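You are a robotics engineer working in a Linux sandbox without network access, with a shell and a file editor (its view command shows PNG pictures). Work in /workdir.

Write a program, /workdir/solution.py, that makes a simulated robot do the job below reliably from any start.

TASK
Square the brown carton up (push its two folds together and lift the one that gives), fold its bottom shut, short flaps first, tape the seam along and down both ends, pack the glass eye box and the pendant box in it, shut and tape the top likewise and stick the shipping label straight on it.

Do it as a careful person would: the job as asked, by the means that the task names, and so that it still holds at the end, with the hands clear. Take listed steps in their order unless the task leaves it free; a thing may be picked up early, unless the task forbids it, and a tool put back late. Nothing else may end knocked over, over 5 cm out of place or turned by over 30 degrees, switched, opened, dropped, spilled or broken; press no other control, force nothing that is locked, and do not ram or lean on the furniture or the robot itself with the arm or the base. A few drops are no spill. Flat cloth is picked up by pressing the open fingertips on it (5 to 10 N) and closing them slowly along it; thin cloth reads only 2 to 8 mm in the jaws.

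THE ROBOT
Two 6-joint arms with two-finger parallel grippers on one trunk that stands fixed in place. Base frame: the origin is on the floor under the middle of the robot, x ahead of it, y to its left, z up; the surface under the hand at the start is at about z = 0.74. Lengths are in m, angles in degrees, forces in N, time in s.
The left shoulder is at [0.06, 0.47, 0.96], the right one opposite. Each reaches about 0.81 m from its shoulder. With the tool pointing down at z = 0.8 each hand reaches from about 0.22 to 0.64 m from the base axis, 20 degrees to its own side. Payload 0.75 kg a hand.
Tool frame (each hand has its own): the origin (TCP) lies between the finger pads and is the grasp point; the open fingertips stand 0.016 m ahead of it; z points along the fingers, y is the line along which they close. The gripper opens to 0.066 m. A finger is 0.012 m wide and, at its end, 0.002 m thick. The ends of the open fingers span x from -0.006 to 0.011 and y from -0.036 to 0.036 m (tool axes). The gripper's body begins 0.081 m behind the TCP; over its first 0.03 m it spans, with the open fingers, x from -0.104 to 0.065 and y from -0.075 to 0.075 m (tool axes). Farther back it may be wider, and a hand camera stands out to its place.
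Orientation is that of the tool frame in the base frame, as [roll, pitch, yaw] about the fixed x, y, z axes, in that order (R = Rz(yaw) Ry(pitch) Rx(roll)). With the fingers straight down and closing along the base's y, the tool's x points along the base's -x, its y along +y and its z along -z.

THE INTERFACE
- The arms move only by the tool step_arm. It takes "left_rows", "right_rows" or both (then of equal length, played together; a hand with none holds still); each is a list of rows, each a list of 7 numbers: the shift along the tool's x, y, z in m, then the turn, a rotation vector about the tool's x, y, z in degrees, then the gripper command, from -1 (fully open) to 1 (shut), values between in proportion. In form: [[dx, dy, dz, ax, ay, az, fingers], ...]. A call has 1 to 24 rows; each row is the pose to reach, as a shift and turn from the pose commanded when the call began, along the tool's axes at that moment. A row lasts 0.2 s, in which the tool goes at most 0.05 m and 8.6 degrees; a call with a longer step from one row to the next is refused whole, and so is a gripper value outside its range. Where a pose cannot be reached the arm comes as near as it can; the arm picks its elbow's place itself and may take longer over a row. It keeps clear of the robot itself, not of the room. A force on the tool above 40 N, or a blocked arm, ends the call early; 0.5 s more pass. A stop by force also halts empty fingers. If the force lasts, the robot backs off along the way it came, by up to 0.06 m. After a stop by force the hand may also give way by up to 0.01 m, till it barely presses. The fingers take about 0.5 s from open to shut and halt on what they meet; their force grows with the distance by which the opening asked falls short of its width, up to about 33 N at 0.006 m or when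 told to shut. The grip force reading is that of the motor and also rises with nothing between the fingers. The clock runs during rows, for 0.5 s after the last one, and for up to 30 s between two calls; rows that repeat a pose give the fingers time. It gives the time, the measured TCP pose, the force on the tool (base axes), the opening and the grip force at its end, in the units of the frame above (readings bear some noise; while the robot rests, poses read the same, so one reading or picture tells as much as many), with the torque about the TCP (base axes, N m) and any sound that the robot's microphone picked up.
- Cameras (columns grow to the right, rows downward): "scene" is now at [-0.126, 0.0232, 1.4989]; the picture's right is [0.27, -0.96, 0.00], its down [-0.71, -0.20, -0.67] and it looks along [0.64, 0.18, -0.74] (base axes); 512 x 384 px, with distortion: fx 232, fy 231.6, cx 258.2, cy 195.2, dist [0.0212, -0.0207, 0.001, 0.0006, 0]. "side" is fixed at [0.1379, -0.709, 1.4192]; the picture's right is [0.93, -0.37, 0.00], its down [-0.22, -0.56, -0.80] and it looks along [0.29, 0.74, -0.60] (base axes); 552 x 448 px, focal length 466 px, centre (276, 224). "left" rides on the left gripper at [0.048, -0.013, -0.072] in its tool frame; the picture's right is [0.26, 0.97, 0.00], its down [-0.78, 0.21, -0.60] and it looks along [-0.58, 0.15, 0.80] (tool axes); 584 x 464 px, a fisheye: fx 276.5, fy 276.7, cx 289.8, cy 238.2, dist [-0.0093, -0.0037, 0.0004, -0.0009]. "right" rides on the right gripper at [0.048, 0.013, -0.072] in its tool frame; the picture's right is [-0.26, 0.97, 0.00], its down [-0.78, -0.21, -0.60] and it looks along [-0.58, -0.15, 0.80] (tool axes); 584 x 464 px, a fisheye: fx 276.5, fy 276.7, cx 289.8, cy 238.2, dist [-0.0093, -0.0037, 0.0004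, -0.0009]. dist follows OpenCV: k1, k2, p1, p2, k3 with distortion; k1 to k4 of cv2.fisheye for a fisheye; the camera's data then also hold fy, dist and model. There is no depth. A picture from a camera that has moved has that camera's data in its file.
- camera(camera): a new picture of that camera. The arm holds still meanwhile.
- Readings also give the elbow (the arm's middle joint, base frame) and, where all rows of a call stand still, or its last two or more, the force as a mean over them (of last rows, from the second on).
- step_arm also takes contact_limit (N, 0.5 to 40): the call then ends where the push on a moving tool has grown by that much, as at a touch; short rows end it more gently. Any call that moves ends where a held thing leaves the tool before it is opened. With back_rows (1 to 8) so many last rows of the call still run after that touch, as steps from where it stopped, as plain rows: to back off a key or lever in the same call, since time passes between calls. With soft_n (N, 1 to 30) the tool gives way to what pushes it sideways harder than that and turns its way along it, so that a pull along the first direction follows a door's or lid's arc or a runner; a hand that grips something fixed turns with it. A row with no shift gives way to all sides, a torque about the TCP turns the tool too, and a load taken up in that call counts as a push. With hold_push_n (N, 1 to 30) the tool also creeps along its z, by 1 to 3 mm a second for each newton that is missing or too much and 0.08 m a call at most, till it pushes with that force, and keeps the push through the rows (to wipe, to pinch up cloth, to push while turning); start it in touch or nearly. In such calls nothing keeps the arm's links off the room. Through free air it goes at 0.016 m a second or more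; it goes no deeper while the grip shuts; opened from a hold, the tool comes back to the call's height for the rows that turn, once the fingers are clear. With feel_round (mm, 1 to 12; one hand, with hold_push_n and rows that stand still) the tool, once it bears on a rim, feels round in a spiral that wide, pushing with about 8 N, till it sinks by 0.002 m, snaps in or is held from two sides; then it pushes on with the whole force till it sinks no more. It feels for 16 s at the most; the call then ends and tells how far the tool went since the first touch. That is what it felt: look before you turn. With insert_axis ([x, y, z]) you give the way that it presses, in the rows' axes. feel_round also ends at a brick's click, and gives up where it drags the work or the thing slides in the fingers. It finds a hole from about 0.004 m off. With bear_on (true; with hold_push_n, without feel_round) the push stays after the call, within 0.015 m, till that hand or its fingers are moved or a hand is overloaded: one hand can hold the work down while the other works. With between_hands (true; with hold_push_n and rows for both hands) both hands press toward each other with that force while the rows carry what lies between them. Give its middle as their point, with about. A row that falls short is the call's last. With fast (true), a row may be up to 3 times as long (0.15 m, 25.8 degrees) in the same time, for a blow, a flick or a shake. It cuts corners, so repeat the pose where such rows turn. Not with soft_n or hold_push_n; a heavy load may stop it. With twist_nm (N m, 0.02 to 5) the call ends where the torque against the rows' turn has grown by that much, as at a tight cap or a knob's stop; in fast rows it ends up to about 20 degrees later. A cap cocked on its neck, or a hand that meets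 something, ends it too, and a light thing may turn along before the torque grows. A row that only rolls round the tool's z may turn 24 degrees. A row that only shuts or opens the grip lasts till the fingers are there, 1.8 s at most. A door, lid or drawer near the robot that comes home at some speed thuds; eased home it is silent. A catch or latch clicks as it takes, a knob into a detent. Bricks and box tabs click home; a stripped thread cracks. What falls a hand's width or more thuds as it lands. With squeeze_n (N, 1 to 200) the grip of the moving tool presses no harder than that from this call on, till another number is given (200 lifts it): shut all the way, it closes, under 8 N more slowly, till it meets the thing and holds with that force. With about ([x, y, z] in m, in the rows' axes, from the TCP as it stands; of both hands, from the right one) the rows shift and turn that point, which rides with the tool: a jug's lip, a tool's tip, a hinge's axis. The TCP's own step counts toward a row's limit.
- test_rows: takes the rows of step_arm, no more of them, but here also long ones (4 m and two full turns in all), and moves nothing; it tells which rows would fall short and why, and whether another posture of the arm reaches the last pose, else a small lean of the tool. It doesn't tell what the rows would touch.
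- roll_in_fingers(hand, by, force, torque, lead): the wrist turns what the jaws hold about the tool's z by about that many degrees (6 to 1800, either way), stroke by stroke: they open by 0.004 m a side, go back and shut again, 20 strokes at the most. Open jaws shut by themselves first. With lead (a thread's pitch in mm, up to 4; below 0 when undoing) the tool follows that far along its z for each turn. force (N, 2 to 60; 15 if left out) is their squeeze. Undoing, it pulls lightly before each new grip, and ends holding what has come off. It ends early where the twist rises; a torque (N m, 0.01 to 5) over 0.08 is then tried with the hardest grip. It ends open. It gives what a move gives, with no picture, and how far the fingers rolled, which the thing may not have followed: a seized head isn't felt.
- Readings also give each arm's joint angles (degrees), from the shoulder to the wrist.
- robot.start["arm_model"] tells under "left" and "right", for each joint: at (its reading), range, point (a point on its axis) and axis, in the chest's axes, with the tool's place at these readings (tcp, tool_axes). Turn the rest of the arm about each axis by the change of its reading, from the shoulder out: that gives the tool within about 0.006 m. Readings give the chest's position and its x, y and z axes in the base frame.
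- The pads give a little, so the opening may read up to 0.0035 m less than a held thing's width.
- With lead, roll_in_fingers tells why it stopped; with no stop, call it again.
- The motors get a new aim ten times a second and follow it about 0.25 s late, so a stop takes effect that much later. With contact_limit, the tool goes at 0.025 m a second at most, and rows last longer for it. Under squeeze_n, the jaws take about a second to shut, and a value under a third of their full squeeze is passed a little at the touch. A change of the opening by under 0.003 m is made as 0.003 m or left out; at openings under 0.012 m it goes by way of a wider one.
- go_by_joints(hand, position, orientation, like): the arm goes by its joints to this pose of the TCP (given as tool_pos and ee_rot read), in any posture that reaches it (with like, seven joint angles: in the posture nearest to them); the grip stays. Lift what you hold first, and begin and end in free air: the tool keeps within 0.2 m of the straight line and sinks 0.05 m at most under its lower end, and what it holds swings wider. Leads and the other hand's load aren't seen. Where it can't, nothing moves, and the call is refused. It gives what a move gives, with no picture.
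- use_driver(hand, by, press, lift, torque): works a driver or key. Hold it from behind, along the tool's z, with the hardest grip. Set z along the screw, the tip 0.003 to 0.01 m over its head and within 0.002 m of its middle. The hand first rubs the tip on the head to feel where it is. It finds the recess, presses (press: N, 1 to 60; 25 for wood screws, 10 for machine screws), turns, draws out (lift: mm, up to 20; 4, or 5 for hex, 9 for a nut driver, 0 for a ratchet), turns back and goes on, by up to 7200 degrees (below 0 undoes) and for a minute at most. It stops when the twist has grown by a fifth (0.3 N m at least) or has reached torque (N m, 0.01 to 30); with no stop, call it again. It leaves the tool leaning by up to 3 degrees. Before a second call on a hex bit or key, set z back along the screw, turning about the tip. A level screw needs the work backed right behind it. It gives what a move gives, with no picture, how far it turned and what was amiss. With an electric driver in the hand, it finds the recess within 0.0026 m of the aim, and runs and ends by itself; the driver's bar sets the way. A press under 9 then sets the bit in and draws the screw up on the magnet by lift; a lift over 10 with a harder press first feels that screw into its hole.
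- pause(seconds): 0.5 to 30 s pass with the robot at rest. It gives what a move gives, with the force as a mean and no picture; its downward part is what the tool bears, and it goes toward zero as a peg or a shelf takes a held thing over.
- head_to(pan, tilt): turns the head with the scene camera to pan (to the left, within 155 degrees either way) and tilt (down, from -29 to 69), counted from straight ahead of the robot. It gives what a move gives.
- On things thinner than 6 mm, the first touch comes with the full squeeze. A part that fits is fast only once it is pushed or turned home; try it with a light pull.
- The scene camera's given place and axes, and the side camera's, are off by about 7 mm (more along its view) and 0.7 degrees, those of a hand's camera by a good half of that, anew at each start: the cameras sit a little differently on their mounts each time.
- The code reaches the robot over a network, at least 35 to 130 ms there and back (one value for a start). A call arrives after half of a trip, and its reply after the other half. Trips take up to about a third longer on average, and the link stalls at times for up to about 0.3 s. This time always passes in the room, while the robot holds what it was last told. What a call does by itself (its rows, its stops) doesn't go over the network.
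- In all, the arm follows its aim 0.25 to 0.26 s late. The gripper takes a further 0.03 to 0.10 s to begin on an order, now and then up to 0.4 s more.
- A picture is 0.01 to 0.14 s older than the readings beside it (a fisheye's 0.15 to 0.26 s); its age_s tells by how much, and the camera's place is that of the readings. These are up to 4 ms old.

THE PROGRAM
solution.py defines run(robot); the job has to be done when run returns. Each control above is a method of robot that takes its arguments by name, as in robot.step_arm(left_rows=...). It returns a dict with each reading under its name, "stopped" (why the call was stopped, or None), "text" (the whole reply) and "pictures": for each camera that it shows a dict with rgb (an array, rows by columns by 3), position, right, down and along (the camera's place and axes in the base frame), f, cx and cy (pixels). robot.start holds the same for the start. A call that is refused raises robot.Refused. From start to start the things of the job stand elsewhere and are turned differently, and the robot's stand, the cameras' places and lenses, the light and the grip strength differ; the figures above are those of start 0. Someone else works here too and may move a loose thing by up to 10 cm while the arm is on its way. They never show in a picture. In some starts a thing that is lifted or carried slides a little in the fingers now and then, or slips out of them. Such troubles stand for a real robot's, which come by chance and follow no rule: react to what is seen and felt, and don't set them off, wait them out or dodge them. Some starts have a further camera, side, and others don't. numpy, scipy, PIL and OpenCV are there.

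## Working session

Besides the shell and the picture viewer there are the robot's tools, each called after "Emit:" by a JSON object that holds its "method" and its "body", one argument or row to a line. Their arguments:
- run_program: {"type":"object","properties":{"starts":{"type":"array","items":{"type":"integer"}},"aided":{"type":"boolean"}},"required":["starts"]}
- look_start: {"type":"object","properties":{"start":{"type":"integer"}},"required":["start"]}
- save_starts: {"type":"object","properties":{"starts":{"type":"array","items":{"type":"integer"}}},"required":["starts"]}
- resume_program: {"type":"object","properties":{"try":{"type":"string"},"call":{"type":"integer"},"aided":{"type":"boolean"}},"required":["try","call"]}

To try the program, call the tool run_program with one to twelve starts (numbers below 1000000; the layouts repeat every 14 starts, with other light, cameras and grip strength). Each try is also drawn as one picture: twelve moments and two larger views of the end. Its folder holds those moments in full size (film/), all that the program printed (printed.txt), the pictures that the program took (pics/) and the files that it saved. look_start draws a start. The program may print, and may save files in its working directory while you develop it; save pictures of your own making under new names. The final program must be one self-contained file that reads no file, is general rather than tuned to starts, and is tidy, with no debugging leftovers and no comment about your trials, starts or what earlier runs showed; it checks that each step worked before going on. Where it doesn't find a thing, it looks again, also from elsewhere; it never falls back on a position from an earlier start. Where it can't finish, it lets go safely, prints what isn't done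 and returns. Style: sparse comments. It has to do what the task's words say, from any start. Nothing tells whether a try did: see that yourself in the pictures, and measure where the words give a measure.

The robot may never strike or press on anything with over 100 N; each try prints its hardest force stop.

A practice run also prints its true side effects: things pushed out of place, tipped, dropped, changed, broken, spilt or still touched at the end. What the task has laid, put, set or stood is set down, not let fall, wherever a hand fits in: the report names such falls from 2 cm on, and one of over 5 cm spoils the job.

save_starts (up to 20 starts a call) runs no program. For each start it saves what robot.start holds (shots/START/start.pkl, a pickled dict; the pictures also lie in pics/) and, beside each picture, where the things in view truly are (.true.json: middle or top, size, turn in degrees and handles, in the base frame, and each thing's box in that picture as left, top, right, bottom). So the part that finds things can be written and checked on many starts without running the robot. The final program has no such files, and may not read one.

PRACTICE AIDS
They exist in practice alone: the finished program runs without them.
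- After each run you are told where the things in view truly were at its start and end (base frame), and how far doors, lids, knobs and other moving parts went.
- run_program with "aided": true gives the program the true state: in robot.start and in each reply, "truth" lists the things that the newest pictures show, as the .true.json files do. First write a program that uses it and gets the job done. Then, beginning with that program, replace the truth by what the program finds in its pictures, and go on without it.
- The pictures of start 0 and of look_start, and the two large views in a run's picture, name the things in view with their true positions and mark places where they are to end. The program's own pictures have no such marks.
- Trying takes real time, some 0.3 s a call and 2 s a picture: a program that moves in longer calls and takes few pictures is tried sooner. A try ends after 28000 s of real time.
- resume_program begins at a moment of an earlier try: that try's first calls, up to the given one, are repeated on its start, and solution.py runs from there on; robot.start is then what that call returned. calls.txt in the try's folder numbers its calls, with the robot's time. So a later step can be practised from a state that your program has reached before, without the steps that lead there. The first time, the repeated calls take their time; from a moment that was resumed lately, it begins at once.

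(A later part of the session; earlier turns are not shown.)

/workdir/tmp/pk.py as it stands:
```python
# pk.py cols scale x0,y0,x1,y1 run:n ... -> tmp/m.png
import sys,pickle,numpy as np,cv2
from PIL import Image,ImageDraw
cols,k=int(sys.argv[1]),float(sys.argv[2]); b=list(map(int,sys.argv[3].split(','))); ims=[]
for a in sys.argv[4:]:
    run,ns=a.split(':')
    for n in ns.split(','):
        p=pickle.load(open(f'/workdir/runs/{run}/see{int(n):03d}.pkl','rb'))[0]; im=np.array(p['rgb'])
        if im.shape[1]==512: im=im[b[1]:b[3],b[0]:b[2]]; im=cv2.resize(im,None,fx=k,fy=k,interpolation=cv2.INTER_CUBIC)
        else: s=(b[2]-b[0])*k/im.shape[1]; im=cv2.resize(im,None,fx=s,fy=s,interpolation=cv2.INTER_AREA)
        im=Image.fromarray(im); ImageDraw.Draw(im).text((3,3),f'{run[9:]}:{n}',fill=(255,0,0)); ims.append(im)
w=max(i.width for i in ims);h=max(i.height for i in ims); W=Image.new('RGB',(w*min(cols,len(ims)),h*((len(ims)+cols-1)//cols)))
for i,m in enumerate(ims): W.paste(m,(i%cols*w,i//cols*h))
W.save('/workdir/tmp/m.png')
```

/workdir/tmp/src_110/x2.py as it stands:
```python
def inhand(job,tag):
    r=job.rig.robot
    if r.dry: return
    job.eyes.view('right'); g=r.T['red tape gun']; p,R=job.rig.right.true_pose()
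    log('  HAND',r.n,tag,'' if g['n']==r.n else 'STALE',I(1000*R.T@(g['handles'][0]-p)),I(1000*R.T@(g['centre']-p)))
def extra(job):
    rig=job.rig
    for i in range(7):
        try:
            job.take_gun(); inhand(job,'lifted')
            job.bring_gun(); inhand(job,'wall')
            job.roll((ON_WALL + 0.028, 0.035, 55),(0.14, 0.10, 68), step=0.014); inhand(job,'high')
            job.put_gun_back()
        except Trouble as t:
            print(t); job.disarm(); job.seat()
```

View /workdir/runs/114_start51/film.png

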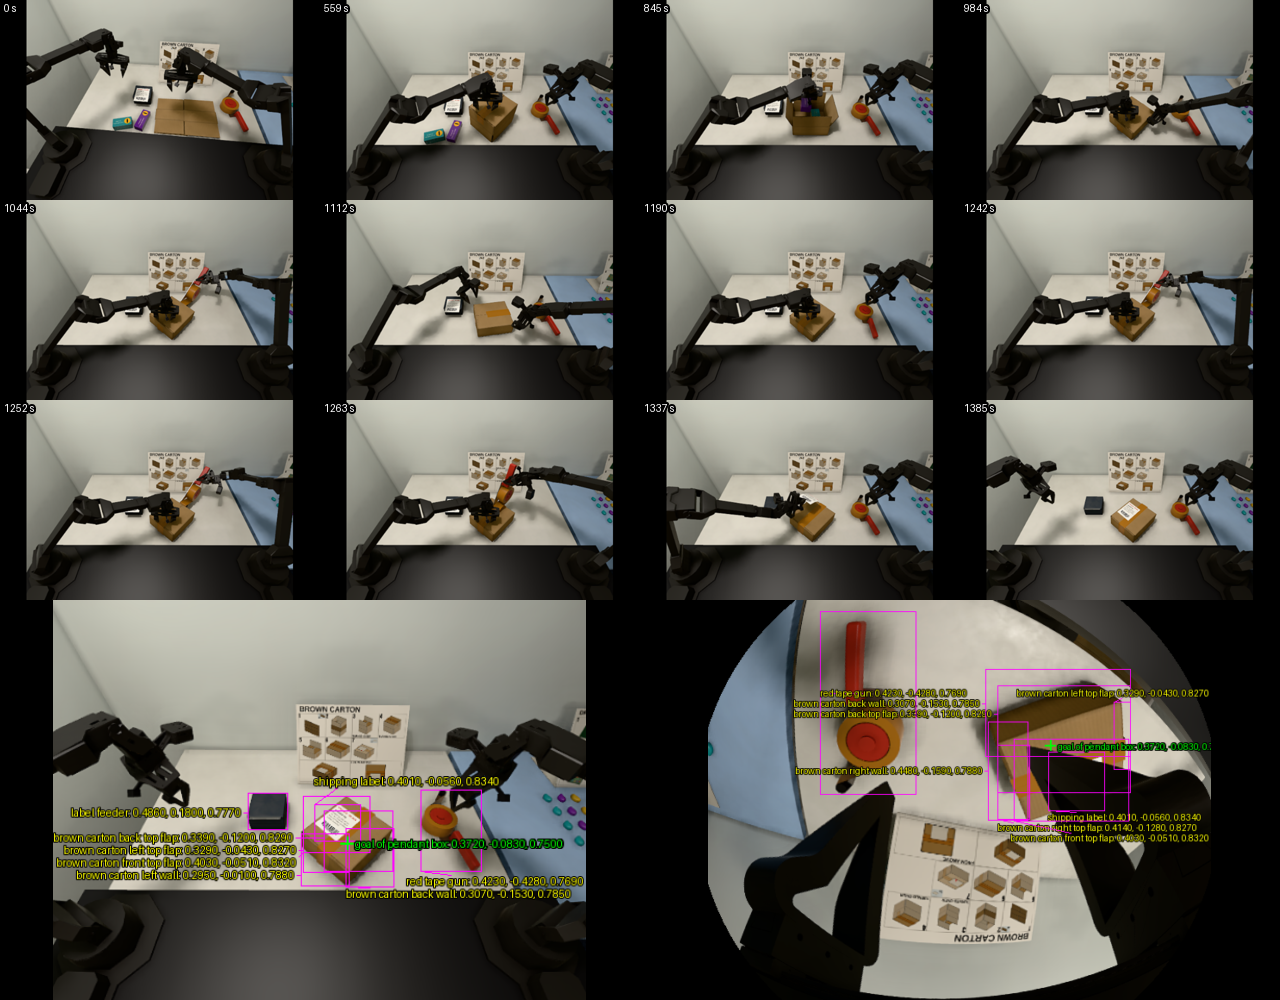

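```bash
cd /workdir; sed -n 900,1080p src/e_job.py; cat src/g_run.py; cat src/mk.py; cat src/x1.py src/x2.py
```

```text
        return way[3]

    def put_box_back(self):
        rig = self.rig
        if self.box_taken_at and rig.left.width > 0.04:
            p, R = self.box_taken_at
            rig.shift('left', max(0, p[2] + 0.22 - rig.left.p[2]) * Z, step=0.015)
            rig.travel(left=(p + 0.22 * Z, R))
            rig.move('left', (p + 0.002 * Z,), step=0.012)
            rig.grip(left=OPEN)
            rig.shift('left', 0.06 * Z, step=0.015)
        self.box_taken_at = None

    def check_box(self, name):
        width = self.things[name].size[1]
        self.rig.check_hold(name, width - 0.01, width + 0.006, 'left')

    def put_box_in(self, name, slot, lean):
        rig, along = self.rig, self.pick_box(name)
        height, ahead = self.things[name].size[2] - BOX_BITE, min(0.015, along + 0.017)

        def inside(lift, ahead):
            R = self.carton.R @ rot(Y, -lean) @ tool(90, PACK_TILT)
            return self.carton.at(slot, ahead, height + lift - WALL + 0.027 * sin(lean)), R

        carton = self.look()
        rig.travel(left=(carton.at(-0.04, along, 0.17), carton.R @ tool(90, PACK_TILT)))
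        self.hover(lambda _: dict(left=inside(0.2, along)))
        rig.settle('left', inside(0.2, along))
        self.check_box(name)
        rig.move('left', inside(0.15, along), step=0.012)
        rig.move('left', inside(0.13, ahead), step=0.012)
        rig.move('left', inside(0.02, ahead), step=0.012)
        rig.move('left', inside(0.002, ahead), step=0.005)
        rig.grip(left=OPEN)
        self.box_taken_at = None
        rig.move('left', inside(0.14, ahead), step=0.015)
        rig.move('left', self.over_carton(), squeeze_n=200)
        self.snap()

    def over_carton(self):
        return self.carton.at(-0.06, 0, 0.16), self.carton.R @ tool(90, PACK_TILT), OPEN

    def is_packed(self, name):
        self.rig.pause(0.5)
        view, box = self.eyes.view('left'), self.things[name]
        if view is None: return self.rig.left.grip == OPEN
        level = [self.carton.at(u, v, 0.045 - WALL) for u in np.arange(-0.1, 0.1, 0.004) for v in np.arange(-0.088, 0.088, 0.004)]
        seen = has_colour(view.read(view.pixels(level)), box.colour).sum() * 0.004 ** 2 / (box.size[0] * box.size[1])
        self.note('PACKED', self.rig.robot.n, round(seen, 2))
        return seen > 0.15

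    def pack(self, name, slot, lean):
        def attempt():
            if name in self.things:
                self.put_box_in(name, slot, lean)
                if not self.is_packed(name):
                    raise Trouble(f'the {name} is not in the carton')
                del self.things[name]

        def recover():
            self.put_box_back()
            self.withdraw('left')
            self.hover(lambda _: dict(left=self.over_carton()))
            if self.is_packed(name):
                del self.things[name]
            else:
                self.park('left')
                self.look_all_over(name)

        self.persist(attempt, recover, 5)

    # ------------------------------------------------------------ labelling

    def take_label(self):
        """Pinches the end of the label that sticks out of the feeder and peels it off."""
        rig = self.rig

        def pinch(back, lift, grip=jaws(0.022)):
            feeder = self.things['label']
            return feeder.at(-LABEL[0] / 2 - back, 0, LABEL[2] + lift), tool(feeder.yaw, 73, -90), grip

        def attempt():
            self.bend_wrist('left', up=True)
            self.travel(left=pinch(0.04, 0.12))
            rig.settle('left', pinch(0.035, 0.007))
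            rig.settle('left', pinch(0.001, 0.004), step=0.006)
            rig.grip(hold=4, left=SHUT)
            rig.move('left', pinch(0.006, 0.02, SHUT), step=0.005)
            rig.move('left', pinch(0.04, 0.05, SHUT), step=0.008)
            rig.move('left', pinch(0.07, 0.15, SHUT), step=0.012)
            rig.travel(left=self.holding_label(0.13))
            view = self.eyes.view()
            if view is None: return
            spots = [self.things['label'].at(x, y, LABEL[2]) for x, y in product(np.linspace(-0.02, 0.04, 9), np.linspace(-0.035, 0.035, 9))]
            white = has_colour(view.read(view.pixels(spots)), 'white').mean()
            self.note('FEEDER', self.rig.robot.n, round(white, 2))
            if white > 0.3:
                raise Trouble('the label is still on the feeder')

        def look_for_it():
            self.park(*SIDE)
            self.look()
            self.things['label'] = self.find('label', [self.things['label']])

        look_for_it()
        self.persist(attempt, look_for_it)

    def holding_label(self, height, grip=SHUT, back=0.0):
        u = LABEL[0] / 2 - np.sqrt(LABEL[0] ** 2 - min(height, 0.06) ** 2) - back
        tilt = 62 if grip != SHUT else np.interp(height, (0.008, 0.04), (62, 73))
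        return self.carton.at(u, LABEL_ASIDE, height + 0.002), self.carton.R @ tool(0, tilt, -90), grip

    def stick_label(self):
        """Lays the label along the far flap, free end first, and presses it down all over."""
        rig, carton, holding = self.rig, self.look(), self.holding_label

        def pressing(u, height, aside=0.0):
            return by_tip(carton.at(u, LABEL_ASIDE + aside, height), carton.R @ tool(90, 10), jaws(0.022))

        rig.settle('left', holding(0.07))
        rig.play({'left': [holding(height) for height in np.linspace(0.07, 0.01, 15)]})
        rig.travel(right=pressing(0.032, 0.06))
        rig.move('right', pressing(0.032, 0.015))
        rig.press('right', pressing(0.032, -0.003), 0.007)
        ajar = jaws(0.014)
        rig.grip(left=ajar)
        rig.move('left', holding(0.014, ajar, 0.02), step=0.004)
        rig.move('left', holding(0.03, ajar, 0.05), step=0.008)
        rig.move('left', holding(0.16, ajar, 0.07))
        self.park('left')
        depth = (rig.right.p - pressing(0, 0)[0])[2]
        spots = [(0.034 * u, 0.028 * v) for u, v in ((1, 0), (0, 0), (-1, 0), (-1, 1), (0, 1), (1, 1), (1, 0), (1, -1), (0, -1), (-1, -1))]
        rig.play({'right': [pressing(u, height, aside) for u, aside in spots
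                            for height in (0.012, 0.012, 0.002, depth, depth, depth, 0.002, 0.012)]})
        rig.shift('right', 0.1 * Z)
        self.park('right')
        self.snap()
        self.check_label()

    def check_label(self):
        carton, view = self.look(), self.eyes.view()
        if view is None: return
        grid = np.array(list(product(np.arange(-0.09, 0.09, 0.002), np.arange(-0.03, 0.08, 0.002))))
        white = grid[has_colour(view.read(view.pixels([carton.at(u, v, CARD / 2) for u, v in grid])), 'white')]
        if len(white) < 600:
            raise Trouble('the label is not on the carton')
        _, size, angle = cv2.minAreaRect(np.float32(1000 * white))
        self.note('LABEL', len(white), _, size, angle)
        if abs(wrap(angle, 90)) > 12:
            raise Trouble('the label lies askew')

    def let_go(self):
        """Sets down what the hands hold and takes them clear."""
        with suppress(Trouble):
            self.put_box_back()
        with suppress(Trouble):
            if self.armed:
                self.disarm()
        with suppress(Trouble):
            self.withdraw(*SIDE)

    def steps(self):
        def shut_and_tape(end):
            return [(f'folding the {end} shut', self.fold_short_flaps),
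                    (f'folding the {end} shut', self.fold_long_flaps),
                    *((f'taping the {end}', step) for step in (self.to_tape_spot, self.tape_half, self.half_turn, self.tape_half))]

        return [('squaring the carton up', lambda: self.persist(self.survey, lambda: None)),
                ('squaring the carton up', self.erect),
                *shut_and_tape('bottom'),
                ('packing the boxes', self.turn_over),
                ('packing the boxes', lambda: self.pack('glass eye box', 0.04, 16)),
                ('packing the boxes', lambda: self.pack('pendant box', -0.03, 0)),
                *shut_and_tape('top'),
                ('sticking the label on', self.take_label),
                ('sticking the label on', self.stick_label)]


def run(robot):
    job = Job(robot)
    steps = job.steps()
    for index, (_, step) in enumerate(steps):
        try:
            step()
        except Trouble as trouble:
            job.let_go()
            print(f'Stopped: {trouble}. Not done:', ', '.join(dict.fromkeys(name for name, _ in steps[index:])))
            return
    print('The carton is packed, taped and labelled.')
#!/usr/bin/env python3
# mk.py key=value ... : dev build into solution.py (start=, state=run/afterN.pkl, first=, last=, extra=file, truth=0, dry=0,1,..)
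import sys,os,glob
cfg={}
for a in sys.argv[1:]:
    k,v=a.split('='); cfg[k]=int(v) if v.lstrip('-').isdigit() else v
src=''.join(open(f).read() for f in sorted(glob.glob('/workdir/src/[a-g]_*.py')))
src+=f'\nCFG={cfg!r}\n'+open('/workdir/src/z_dev.py').read()
if 'extra' in cfg: src+=open('/workdir/src/xh.py').read()+open('/workdir/src/'+cfg['extra']).read()
open(cfg.get('out','/workdir/solution.py'),'w').write(src)
if 'dry' in cfg:
    for s in (range(14) if cfg['dry']=='all' else str(cfg['dry']).split(',')): os.system(f"python3 /workdir/src/dry.py {s} {cfg.get('out','/workdir/solution.py')}")
def extra(job):
    rig, carton = job.rig, job.carton; r=rig.robot
    Q, foot = rot(Z, carton.az), carton.with_shear(90).centre
    foot[2] = TABLE
    ground = dict.fromkeys(SIDE, 0.0)
    def left(u, z, push=0.0, tilt=25):
        p = foot + Q @ [u, -0.008, z + ground['left']]
        return by_tip(p + rig.left.give(p, push * Q[:, 0]), Q @ tool(0, tilt), SHUT)
    def right(u, z, push=0.0):
        p, R = foot + Q @ [u, -0.008, z + ground['right']], Q @ rot(Z, 30) @ rot(X, 17) @ tool(180, 0)
        return p + rig.right.give(p, -push * Q[:, 0]) - R @ [-0.0035, 0.033, 0.016], R, OPEN
    def sh(tag):
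        if r.dry: return 2
        job.eyes.view(); t=r.T; s=t['brown carton left wall']['now']
        a,b=rig.left.tip(),rig.right.true_pose(); b=b[0]+b[1]@[-0.0035,0.033,0.016]
        log('  EXP',tag,'tilt',t['brown carton']['tilt'],'sh',s,'L',np.round(Q.T@(a-foot)*1000-[0,0,ground['left']*1000],1),'R',np.round(Q.T@(b-foot)*1000-[0,0,ground['right']*1000],1)); return s
    rig.travel(left=left(-0.125, 0.12,tilt=8), right=right(0.305, 0.12))
    rig.line(left=left(-0.12, 0.025,tilt=8), right=right(0.305, 0.025))
    rig.line(step=0.008, left=left(-0.117, 0.008,tilt=8), right=right(0.305, 0.008))
    ground = {hand: rig.touch_down(hand) - pose[0][2] for hand, pose in (('left', left(0,0,0,8)), ('right', right(0,0)))}
    log(ground)
    for tilt,z in ((8,-0.002),(8,0.001),(4,-0.002),(12,-0.002)):
        rig.line(step=0.008, left=left(-0.118, z+0.001,0,tilt), right=right(0.303, 0.001))
        rig.line(step=0.004, left=left(-0.1125, z,0,tilt), right=right(0.291, 0))
        rig.line(step=0.004, left=left(-0.1125, z, 9,tilt), right=right(0.291, 0, 9))
        rig.move('right', right(0.29, 0.016, 9), step=0.003)
        for F in (13,16,19,22,26,30):
            rig.line(step=0.003, hold=2, left=left(-0.1125, z, F,tilt), right=right(0.29, 0.016, F))
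            s=sh(f'{tilt} {z} F{F}')
            if s>4: break
        rig.line(step=0.004, left=left(-0.1125, z, 6,tilt), right=right(0.291, 0, 6))
        rig.line(step=0.004, left=left(-0.118, z+0.001,0,tilt), right=right(0.303, 0.001))
        if sh('rest')>2.3:
            rig.move('right',right(0.303,0.04)); rig.move('right',right(0.15,0.04)); rig.move('right',right(0.15,0.006),step=0.005); rig.pause(5)
            rig.move('right',right(0.15,0.04)); rig.move('right',right(0.305,0.04)); sh('flattened')

def gpeek(job,tag):
    r=job.rig.robot
    if r.dry: return
    job.eyes.view(); g=r.T['red tape gun']; p,R=job.rig.right.true_pose()
    log('  TRUEGUN',r.n,tag,'' if g['n']==r.n else 'STALE',g['centre'],'yaw',g['yaw'],'tilt',g['tilt'],g['foot_top_z'],'h',g['handles'],'tcp',I(1000*p))
Job.peek=gpeek
def extra(job):
    rig=job.rig; r=rig.robot; r.n=435
    if not r.dry:
        rig.take(r.start)
        for a in rig.arms.values(): a.aim_here(); a.grip=OPEN
    job.gun_home=job.things['tape gun']; job.look()
    if r.dry:
        job.things['tape gun']=Gun(np.array([0.41,-0.372,0.769]),rot(Z,43)@rot(X,180))
        Eyes.find=lambda s,g,*a,**k:g[0]
    else: job.look_all_over('tape gun')
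    job.take_gun(); gpeek(job,'taken')
    job.bring_gun()
    job.roll(BESIDE)
    job.put_gun_back(); job.park('right'); gpeek(job,'back')
```

```bash
cd /workdir; cat src/b_rig.py; cat src/dry.py | head -70; cat dr
```

```text
class Arm:
    """One arm: its calibration, the pose aimed at and the command that stands for it."""

    def __init__(self, name):
        self.name = name
        self.cal = np.zeros(15)  # joint offsets, camera turn, camera shift and shoulder shift, in degrees and mm
        self.slack = np.zeros(6)
        self.grip = OPEN
        self.wrist_up = False
        self.sent_is_exact = False

    def read(self, reply):
        key = self.name + '_'
        self.q = np.delete(reply[key + 'joint angles'], 2)
        R = Rotation.from_euler('xyz', reply[key + 'ee_rot'], degrees=True).as_matrix()
        self.reading = np.array(reply[key + 'tool_pos']), R
        self.width = reply[key + 'width']
        self.force = np.array(reply[key + 'ft_force'])

    def true_pose(self):
        p, R = forward(self.name, self.q + self.cal[:6])[:2]
        p0, R0 = forward(self.name, self.q)[:2]
        return self.reading[0] + p - p0 + self.cal[12:] / 1000, R @ R0.T @ self.reading[1]

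    def tip(self):
        p, R = self.true_pose()
        return p + R @ TIP

    def aim_here(self):
        self.p, self.R = self.true_pose()
        self.sent, self.sent_is_exact = self.reading, False

    def recalibrate(self, cal):
        q = self.joints(self.p, self.R)
        self.cal = cal
        self.p, self.R = self.pose(q)

    def joints(self, p, R):
        q = inverse(self.name, p - self.cal[12:] / 1000, R, self.wrist_up)
        return None if q is None else q - self.cal[:6]

    def pose(self, q):
        p, R = forward(self.name, q + self.cal[:6])[:2]
        return p + self.cal[12:] / 1000, R

    def commands(self, path):
        """Leads each pose by what the joints will lose to their weight and friction."""
        last, slack, out = self.joints(self.p, self.R), self.slack, []
        for p, R, grip in path:
            q = self.joints(p, R)
            if joint_margin(q) < 0:
                raise Trouble(f'the {self.name} hand cannot reach {np.round(p, 3)}')
            if last is not None:
                slack = np.clip(slack + np.clip((q - last) / 0.15, -1, 1), -1, 1)
            last = q
            tcp, _, elbow, wrist = forward(self.name, q)
            load = sum(w * np.hypot(*(a - shoulder(self.name))[:2]) for w, a in ((8.8, elbow), (8.8, wrist), (4.9, tcp)))
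            lead = slack * [0.18, 0.23 + 0.06 * load, 0.52, 0.27, 0.27, 0.2] - [0, 0.15 + 0.1 * load, 0.5, 0, 0, 0]
            out.append((*forward(self.name, q + lead)[:2], grip, slack))
        return out

    def give(self, p, force):
        """How far past p the hand must be sent to push there with this force."""
        around = np.cross(Z, p - shoulder(self.name))
        return around * (around @ force) / 125 + force / 2500

    def complete(self, p=None, R=None, grip=None):
        p = self.p if p is None else np.array(p, float)
        R = lean_into_reach(self.name, p - self.cal[12:] / 1000, self.R if R is None else R)
        return p, R, self.grip if grip is None else grip


class Rig:
    """Moves the arms in true base coordinates."""

    def __init__(self, robot):
        self.robot = robot
        self.arms = {name: Arm(name) for name in SIDE}
        self.left, self.right = self.arms['left'], self.arms['right']
        self.heard, self.gaze = '', None
        self.take(robot.start)
        for arm in self.arms.values():
            arm.aim_here()

    def take(self, reply):
        for arm in self.arms.values():
            arm.read(reply)
        self.heard += ' '.join(line for line in reply['text'].split('\n') if line.startswith('heard'))
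        return reply

    def call(self, control, **arguments):
        try:
            return self.take(getattr(self.robot, control)(**arguments))
        except self.robot.Refused as refusal:
            raise Trouble(str(refusal)) from None

    def pause(self, seconds):
        self.call('pause', seconds=seconds)

    def turn_head(self, pan, tilt):
        if self.gaze != (pan, tilt):
            self.call('head_to', pan=pan, tilt=tilt)
            self.gaze = pan, tilt

    def by_joints(self, arm, command, like):
        angles = Rotation.from_matrix(command[1]).as_euler('xyz', degrees=True)
        self.call('go_by_joints', hand=arm.name, position=list(command[0]), orientation=list(angles),
                  like=list(np.insert(like, 2, 0)))
        arm.sent, arm.sent_is_exact = command, True

    def resync(self, hand):
        """After a stop the command is known only roughly; a move by joints sets it anew."""
        arm = self.arms[hand]
        if not arm.sent_is_exact:
            with suppress(Trouble):
                self.by_joints(arm, arm.sent, arm.q)

    def cross_wrist(self, hand):
        """Takes the wrist through its straight pose, which only a move by joints can do."""
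        arm = self.arms[hand]
        q = arm.joints(arm.p, arm.R) * [1, 1, 1, 1, -1, 1]
        self.by_joints(arm, forward(hand, q)[:2], q)
        arm.wrist_up, (arm.p, arm.R) = not arm.wrist_up, arm.pose(q)

    def play(self, paths, **options):
        """Runs lists of (position, orientation, grip), one for each hand that moves."""
        count = max(map(len, paths.values()))
        paths = {h: [self.arms[h].complete(*pose) for pose in path + path[-1:] * (count - len(path))]
                 for h, path in paths.items()}
        plans = {h: self.arms[h].commands(path) for h, path in paths.items()}
        self.heard = ''
        for first in range(0, count, 24):
            last, rows = min(first + 24, count), {}
            for h, plan in plans.items():
                p0, R0 = self.arms[h].sent
                rows[h + '_rows'] = [[*(R0.T @ (p - p0)), *rotvec(R0.T @ R), float(g)] for p, R, g, _ in plan[first:last]]
            why = self.call('step_arm', **rows, **options)['stopped']
            for h, plan in plans.items():
                arm = self.arms[h]
                arm.p, arm.R, arm.grip = paths[h][last - 1]
                arm.sent, arm.slack = plan[last - 1][:2], plan[last - 1][3]
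            if why:
                for arm in self.arms.values():
                    arm.aim_here()
                raise Trouble(why)

    def line(self, step=0.032, swing=6, hold=0, options=None, **targets):
        """Straight moves of one or both hands; parts of a target that are None stay as they are."""
        ends = {h: self.arms[h].complete(*target) for h, target in targets.items()}
        turns = {h: rotvec(R @ self.arms[h].R.T) for h, (_, R, _) in ends.items()}
        count = 1 + int(max(max(np.linalg.norm(ends[h][0] - self.arms[h].p) / step, np.linalg.norm(turns[h]) / swing, 1)
                            for h in ends))
        times = [*np.arange(1, count + 1) / count, *[1] * hold]
        self.play({h: [(mix(self.arms[h].p, p, t), turn(turns[h] * t) @ self.arms[h].R, grip) for t in times]
                   for h, (p, _, grip) in ends.items()}, **(options or {}))

    def move(self, hand, pose, step=0.032, swing=6, hold=0, **options):
        self.line(step, swing, hold, options, **{hand: pose})

    def shift(self, hand, by, **more):
        self.move(hand, (self.arms[hand].p + by,), **more)

    def grip(self, hold=3, **grips):
        self.line(hold=hold, **{hand: (None, None, grip) for hand, grip in grips.items()})

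    def check_hold(self, what, least, most, *hands):
        if not all(least < self.arms[hand].width < most for hand in hands):
            raise Trouble(f'the {what} is not in the jaws')

    def pinch(self, *hands):
        self.grip(**dict.fromkeys(hands, SHUT))
        self.check_hold('flap', 0.0008, 0.012, *hands)

    def follow(self, hand, path):
        self.move(hand, path[0])
        self.play({hand: path[1:]})

    def settle(self, hand, pose, within=0.002, **more):
        """Moves there and then takes up what error is left."""
        self.move(hand, pose, **more)
        for _ in range(3):
            error = pose[0] - self.arms[hand].true_pose()[0]
            if np.linalg.norm(error) < within:
                break
            self.shift(hand, 0.8 * error)

    def touch_down(self, hand, within=0.024):
        """Lowers the hand in small steps till it no longer follows; returns the tool's height."""
        arm = self.arms[hand]
        for _ in range(int(within / 0.003)):
            before = arm.tip()[2]
            self.shift(hand, -0.003 * Z)
            if before - arm.tip()[2] < 0.0012 and arm.true_pose()[0][2] - arm.p[2] > 0.002:
                return arm.true_pose()[0][2]
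        raise Trouble(f'the {hand} hand found nothing to touch')

    def press(self, hand, pose, depth=0.009):
        """Goes down onto a surface and sinks the aim this far below it, about a newton a millimetre."""
        arm = self.arms[hand]
        self.move(hand, pose, step=0.01)
        for _ in range(2):
            missing = depth - (arm.true_pose()[0][2] - arm.p[2])
            if abs(missing) > 0.0015:
                self.shift(hand, -missing * Z)

    def joint_ways(self, pace=1.0, **targets):
        """The poses on the way to each hand's target, with the joints turning evenly."""
        ways, count = {}, 1
        for h, target in targets.items():
            arm = self.arms[h]
            p, R, grip = arm.complete(*target)
            start, end = arm.joints(arm.p, arm.R), arm.joints(p, R)
            if joint_margin(end) < 0:
                raise Trouble(f'the {h} hand cannot reach {np.round(p, 3)}')
            ways[h] = arm.q if start is None else start, end, grip
            poses = [arm.pose(mix(*ways[h][:2], t)) for t in np.linspace(0, 1, 11)]
            for a, b in zip(poses, poses[1:]):
                rows = max(np.linalg.norm(a[0] - b[0]) / 0.035, np.linalg.norm(rotvec(a[1].T @ b[1])) / 6.5)
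                count = max(count, 1 + int(max(10 * rows, np.abs(end - ways[h][0]).max() / 9) / pace))
        return {h: [(*self.arms[h].pose(mix(start, end, i / count)), grip) for i in range(1, count + 1)]
                for h, (start, end, grip) in ways.items()}

    def travel(self, **targets):
        for hand in targets:
            self.resync(hand)
        self.play(self.joint_ways(**targets))

#!/usr/bin/env python3
import sys,os,pickle,json,glob,numpy as np
os.makedirs('/workdir/tmp/dry',exist_ok=True); os.chdir('/workdir/tmp/dry')
G={'__name__':'__main__'}; exec(compile(open(sys.argv[2]).read(),'solution.py','exec'),G); globals().update({k:v for k,v in G.items() if not k.startswith('__') and k!='print'})
start=int(sys.argv[1])
GUNS={0:(0.474,-0.426,10),1:(0.58,-0.384,-1),3:(0.574,-0.44,9)}
if os.path.exists('/workdir/src/guns.json'): GUNS.update({int(k):v for k,v in json.load(open('/workdir/src/guns.json')).items()})
GP=np.vstack([box_points(np.array([-153,-25,-15]),np.array([-31,-3,15]),20),[(34+54*cos(a),8+54*sin(a),z) for a in range(0,360,20) for z in (-29,29)],[(142.5+11*cos(a),-51.5+11*sin(a),z) for a in range(0,360,45) for z in (-27,27)]])/1000-[0.1425,-0.0515,0.002]
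NAMES='survey square_up set_creases take_near_flaps stand_up flip turn_over fold_short_flaps fold_long_flaps to_tape_spot slide_to half_turn take_gun bring_gun lay_tape put_gun_back fetch_gun look_all_over pick_box put_box_in take_label stick_label'.split()
class Fake:
    class Refused(Exception): pass
    def __init__(s):
        s.o=pickle.load(open(f'/workdir/shots/{start}/start.pkl','rb')); s.T={}; s.worst={}; s.step=''
        for f in glob.glob(f'/workdir/shots/{start}/pics/*.true.json'):
            for t in json.load(open(f))['things']: s.T[t['name']]=t
        if 'red tape gun' not in s.T:
            g=GUNS.get(start,GUNS[0]); s.T['red tape gun']={'name':'red tape gun','centre':[g[0],g[1],0.769],'size':[0.307,0.125,0.058],'yaw':g[2]}
        s.raw={h:(np.array(s.o[h+'_tool_pos']),Rotation.from_euler('xyz',s.o[h+'_ee_rot'],degrees=True).as_matrix()) for h in SIDE}; s.g={h:-1 for h in SIDE}; s.n=0
        if CFG.get('state'):
            st=pickle.load(open('/workdir/runs/'+CFG['state'],'rb')); s.raw={h:a['sent'] for h,a in st['arms'].items()}; s.g={h:a['grip'] for h,a in st['arms'].items()}; s.T.update({k:v for k,v in st['T'].items() if 'gun' not in k}); s.n=st['n']
        s.up={h:bool(CFG.get('state')) and st['arms'][h]['wrist_up'] for h in SIDE}; s.q={h:inverse(h,*s.raw[h],s.up[h]) for h in SIDE}; s.rows=0; s.start=s.read(); s.n-=1
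    def read(s,why=None):
        s.n+=1; o=dict(s.o); o.update(stopped=why,text='heard: rip'+(' snap' if getattr(getattr(s,'job',0),'corner',(0,0))[1]==0.06 else ''),truth=list(s.T.values()),clock=s.rows*0.2+s.n*0.6)
        for h,(p,R) in s.raw.items():
            q=s.q[h]+(s.sag(h) if hasattr(s,'job') else 0); p,R=forward(h,q)[:2]
            o[h+'_tool_pos']=p; o[h+'_ee_rot']=Rotation.from_matrix(R).as_euler('xyz',degrees=True); o[h+'_joint angles']=np.insert(q,2,0); o[h+'_width']=max(0.033*(1-s.g[h]),0.022)
        o['pictures']={c:None for c in('left','right','scene','side')}
        return o
    def sag(s,h):
        tcp,_,e,w=forward(h,s.q[h]); load=sum(k*np.hypot(*(a-shoulder(h))[:2]) for k,a in((8.8,e),(8.8,w),(4.9,tcp))); return np.array([0,0.15+0.1*load,0.5,0,0,0])
    def note(s,k,v,lim):
        if v<lim and v<s.worst.get((s.step,k),(99,))[0]: s.worst[s.step,k]=(v,s.n+1)
    def step_arm(s,**kw):
        names=[f.name for f in traceback.extract_stack()]; known=[x for x in names if x in NAMES]; s.step=s.step.split(':')[0]+':'+(known[-1] if known else '')
        P={}; n=len(kw.get('left_rows') or kw.get('right_rows')); base=dict(s.raw); job=s.job; s.rows+=n
        for i in range(n):
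            for h in SIDE:
                if h+'_rows' in kw:
                    r=kw[h+'_rows'][i]; p0,R0=base[h]; p=p0+R0@r[:3]; R=R0@turn(r[3:6]); w=rotvec(s.raw[h][1].T@R)
                    if np.linalg.norm(p-s.raw[h][0])>0.05 or np.linalg.norm(w)>8.6: s.note(h+' ROWLONG',-1,0)
                    s.raw[h]=(p,R); s.g[h]=r[6]; q=inverse(h,p,R,s.up[h])
                    s.note(h+' jump',-np.abs(q-s.q[h]).max(),-22); s.q[h]=q
                    s.note(h+' j6',abs(q[4]),8); s.note(h+' j4',q[2],24); s.note(h+' j5',175-abs(q[3]),6); s.note(h+' j7',175-abs(q[5]),6)
                a=job.rig.arms[h]; p,R=a.pose(s.q[h]+s.sag(h)); P[h]=hand_points(p,R,s.g[h]); w=forward(h,s.q[h])[3]
                held=h=='right' and job.armed and p[2]>0.83
                if held: P[h]=np.vstack([P[h],p+R@ROLLER_IN_HAND+GP@(R@GUN_IN_HAND).T])
                if h+'_rows' not in kw: continue
                s.note(h+' table',(P[h][:,2].min()-0.74)*1000,6); s.note(h+' platform',1000*box_distance(np.vstack([P[h],w-[0,0,0.03]]),[-0.11,0,0.733],np.eye(3),[0.6,1.4,0.2]).min(),10)
                for k,t in job.things.items():
                    if not(h=='right' and k=='tape gun' and any(z in s.step for z in('gun','lay'))): s.note(h+' '+k,1000*min(box_distance(P[h],*b).min() for b in t.panels()),8)
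                if 'leaflet' in s.T: t=s.T['leaflet']; s.note(h+' leaflet',1000*box_distance(P[h],t['centre'],rot(Z,t['yaw']),t['size']).min(),8)
                if job.carton and CFG.get('cc'): s.note(h+' body-carton',1000*min(box_distance(P[h][:len(HAND_BODY)],*b).min() for b in job.carton.panels()),5)
            if np.linalg.norm(s.raw['left'][0]-s.raw['right'][0])<0.45: s.note('hands',1000*np.linalg.norm(P['left'][:,None]-P['right'],axis=-1).min(),18)
            if 'contact_limit' in kw and i==n*45//100: return s.read(f"stopped in row {i+1} (x): row's line")
        return s.read()
    def go_by_joints(s,hand,position,orientation,like):
        s.up[hand]=like[5]<0; s.raw[hand]=np.array(position),Rotation.from_euler('xyz',orientation,degrees=True).as_matrix(); s.q[hand]=inverse(hand,*s.raw[hand],s.up[hand]); return s.read()
    def camera(s,camera): return s.read()
    def pause(s,seconds): return s.read()
    def head_to(s,**k): return s.read()
f=Fake(); G['run'](f); out={}
for (st,k),(v,n) in f.worst.items(): out.setdefault(st,[]).append(f'{k.replace("left","L").replace("right","R")}={v:.0f}@{n}')
print(f'[{start}] calls {f.n} t {f.rows*0.2+f.n*0.6:.0f}',*[f"\n  {st}: "+', '.join(v) for st,v in out.items()])
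#!/bin/bash
# dr regex args : dry run on all layouts, compact
re=$1; shift; cd /workdir/src; python3 mk.py out=/workdir/tmp/dry_solution.py "$@"
seq 0 13 | xargs -P2 -I{} sh -c 'python3 dry.py {} /workdir/tmp/dry_solution.py > /workdir/tmp/dry_{}.txt 2>&1'
for s in $(seq 0 13); do echo -n "[$s] "; grep -E "^ +($re):|ERROR|Error" /workdir/tmp/dry_$s.txt | sed -E 's/[LR] table=-?[0-9]+@[0-9]+,?//g' | grep '=\|ERR\|Err' | tr -d '\n' | tr -s ' ' | cut -c1-${W:-200}; echo; done | grep -v '^$'
```

```bash
cd /workdir; cat src/guns.json; python3 tmp/pk.py 3 1.3 130,100,470,330 114_start53:734,752,756; grep -n "GUN_" src/c_things.py | cut -c1-220; sed -n '/^class Gun/,/^class /p' src/c_things.py
```

```text
{"0": [0.47715634484736924, -0.4246012780404252, 10.426178801035256], "1": [0.5840735456413286, -0.3827549716798665, -0.7330049550330442], "2": [0.418296240727811, -0.3103784596025547, 4.193928540512044], "3": [0.5812341653141575, -0.4365097597757646, 10.26604593413506], "4": [0.4903322056773394, -0.4245819802676103, 5.61057377482879], "5": [0.5223661924995063, -0.3465438335739978, 33.07451731141416], "6": [0.5290770560284552, -0.3882406114972442, 14.186788753312491], "7": [0.47674263385882154, -0.42407591978891623, 10.367410009038668], "8": [0.4774953899772946, -0.4238938127044036, 10.60071398715686], "9": [0.42450028592194333, -0.4250410767572217, 10.1408749759199], "10": [0.5258671696032303, -0.42347116567056914, 10.219689140301673], "11": [0.5920083112755088, -0.40840301454206923, -1.677330088785768], "12": [0.4765502230200114, -0.4236528149813627, 10.413759895094822], "13": [0.42372755846050614, -0.32443861305876665, 10.321927365743552]}186:GUN_HEIGHT, GUN_GRIP, GUN_ROLLER = TABLE + 0.029, (-0.047, -0.017, -0.004), np.array([0.1425, -0.0515, 0])
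187:GUN_TAIL, GUN_HANG = np.array([-0.128, -0.017, -0.006]), 0.282
189:ROLLER_IN_HAND, GUN_IN_HAND = np.array([-0.151, -0.0381, 0.1153]), tool(0, 38).T
194:    return Gun(p + R @ (ROLLER_IN_HAND - GUN_IN_HAND @ GUN_ROLLER), R @ GUN_IN_HAND)
class Gun:
    """Own axes: x from the handle to the roller, z up as it lies on its side."""
    centre: np.ndarray
    R: np.ndarray

    @property
    def yaw(self):
        return heading(self.R[:, 0])

    @property
    def flipped(self):
        return self.R[2, 2] < -0.5

    def at(self, x, y, z):
        return self.centre + self.R @ [x, y, z]

    def moved(self, by, angle):
        return Gun(self.centre + [*by, 0], rot(Z, angle) @ self.R)

    def tumbled(self):
        return [Gun(self.centre, rot(Z, yaw) @ rot(X, roll)) for yaw in (0, 180) for roll in (0, 180)]

    def parts(self):
        roll = disc(self.at(0.0345, 0.008, 0), self.R, 0.0535, 0.05)
        handle = self.at(-0.0895, -0.017, 0), self.R, (0.129, 0.018, 0.03)
        if self.flipped:
            return dict(tape=roll, red=[handle], steel=[(self.at(0.028, -0.005, -0.028), self.R @ rot(Z, -5), (0.126, 0.064, 0.002))])
        return dict(tape=roll, red=[handle, *disc(self.at(0.0345, 0.008, 0.025), self.R, 0.038, 0.001)])

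    def panels(self):
        return [*sum(self.parts().values(), []), (self.at(0.115, -0.03, 0), self.R, (0.077, 0.065, 0.058))]


class Feeder(Block):
```

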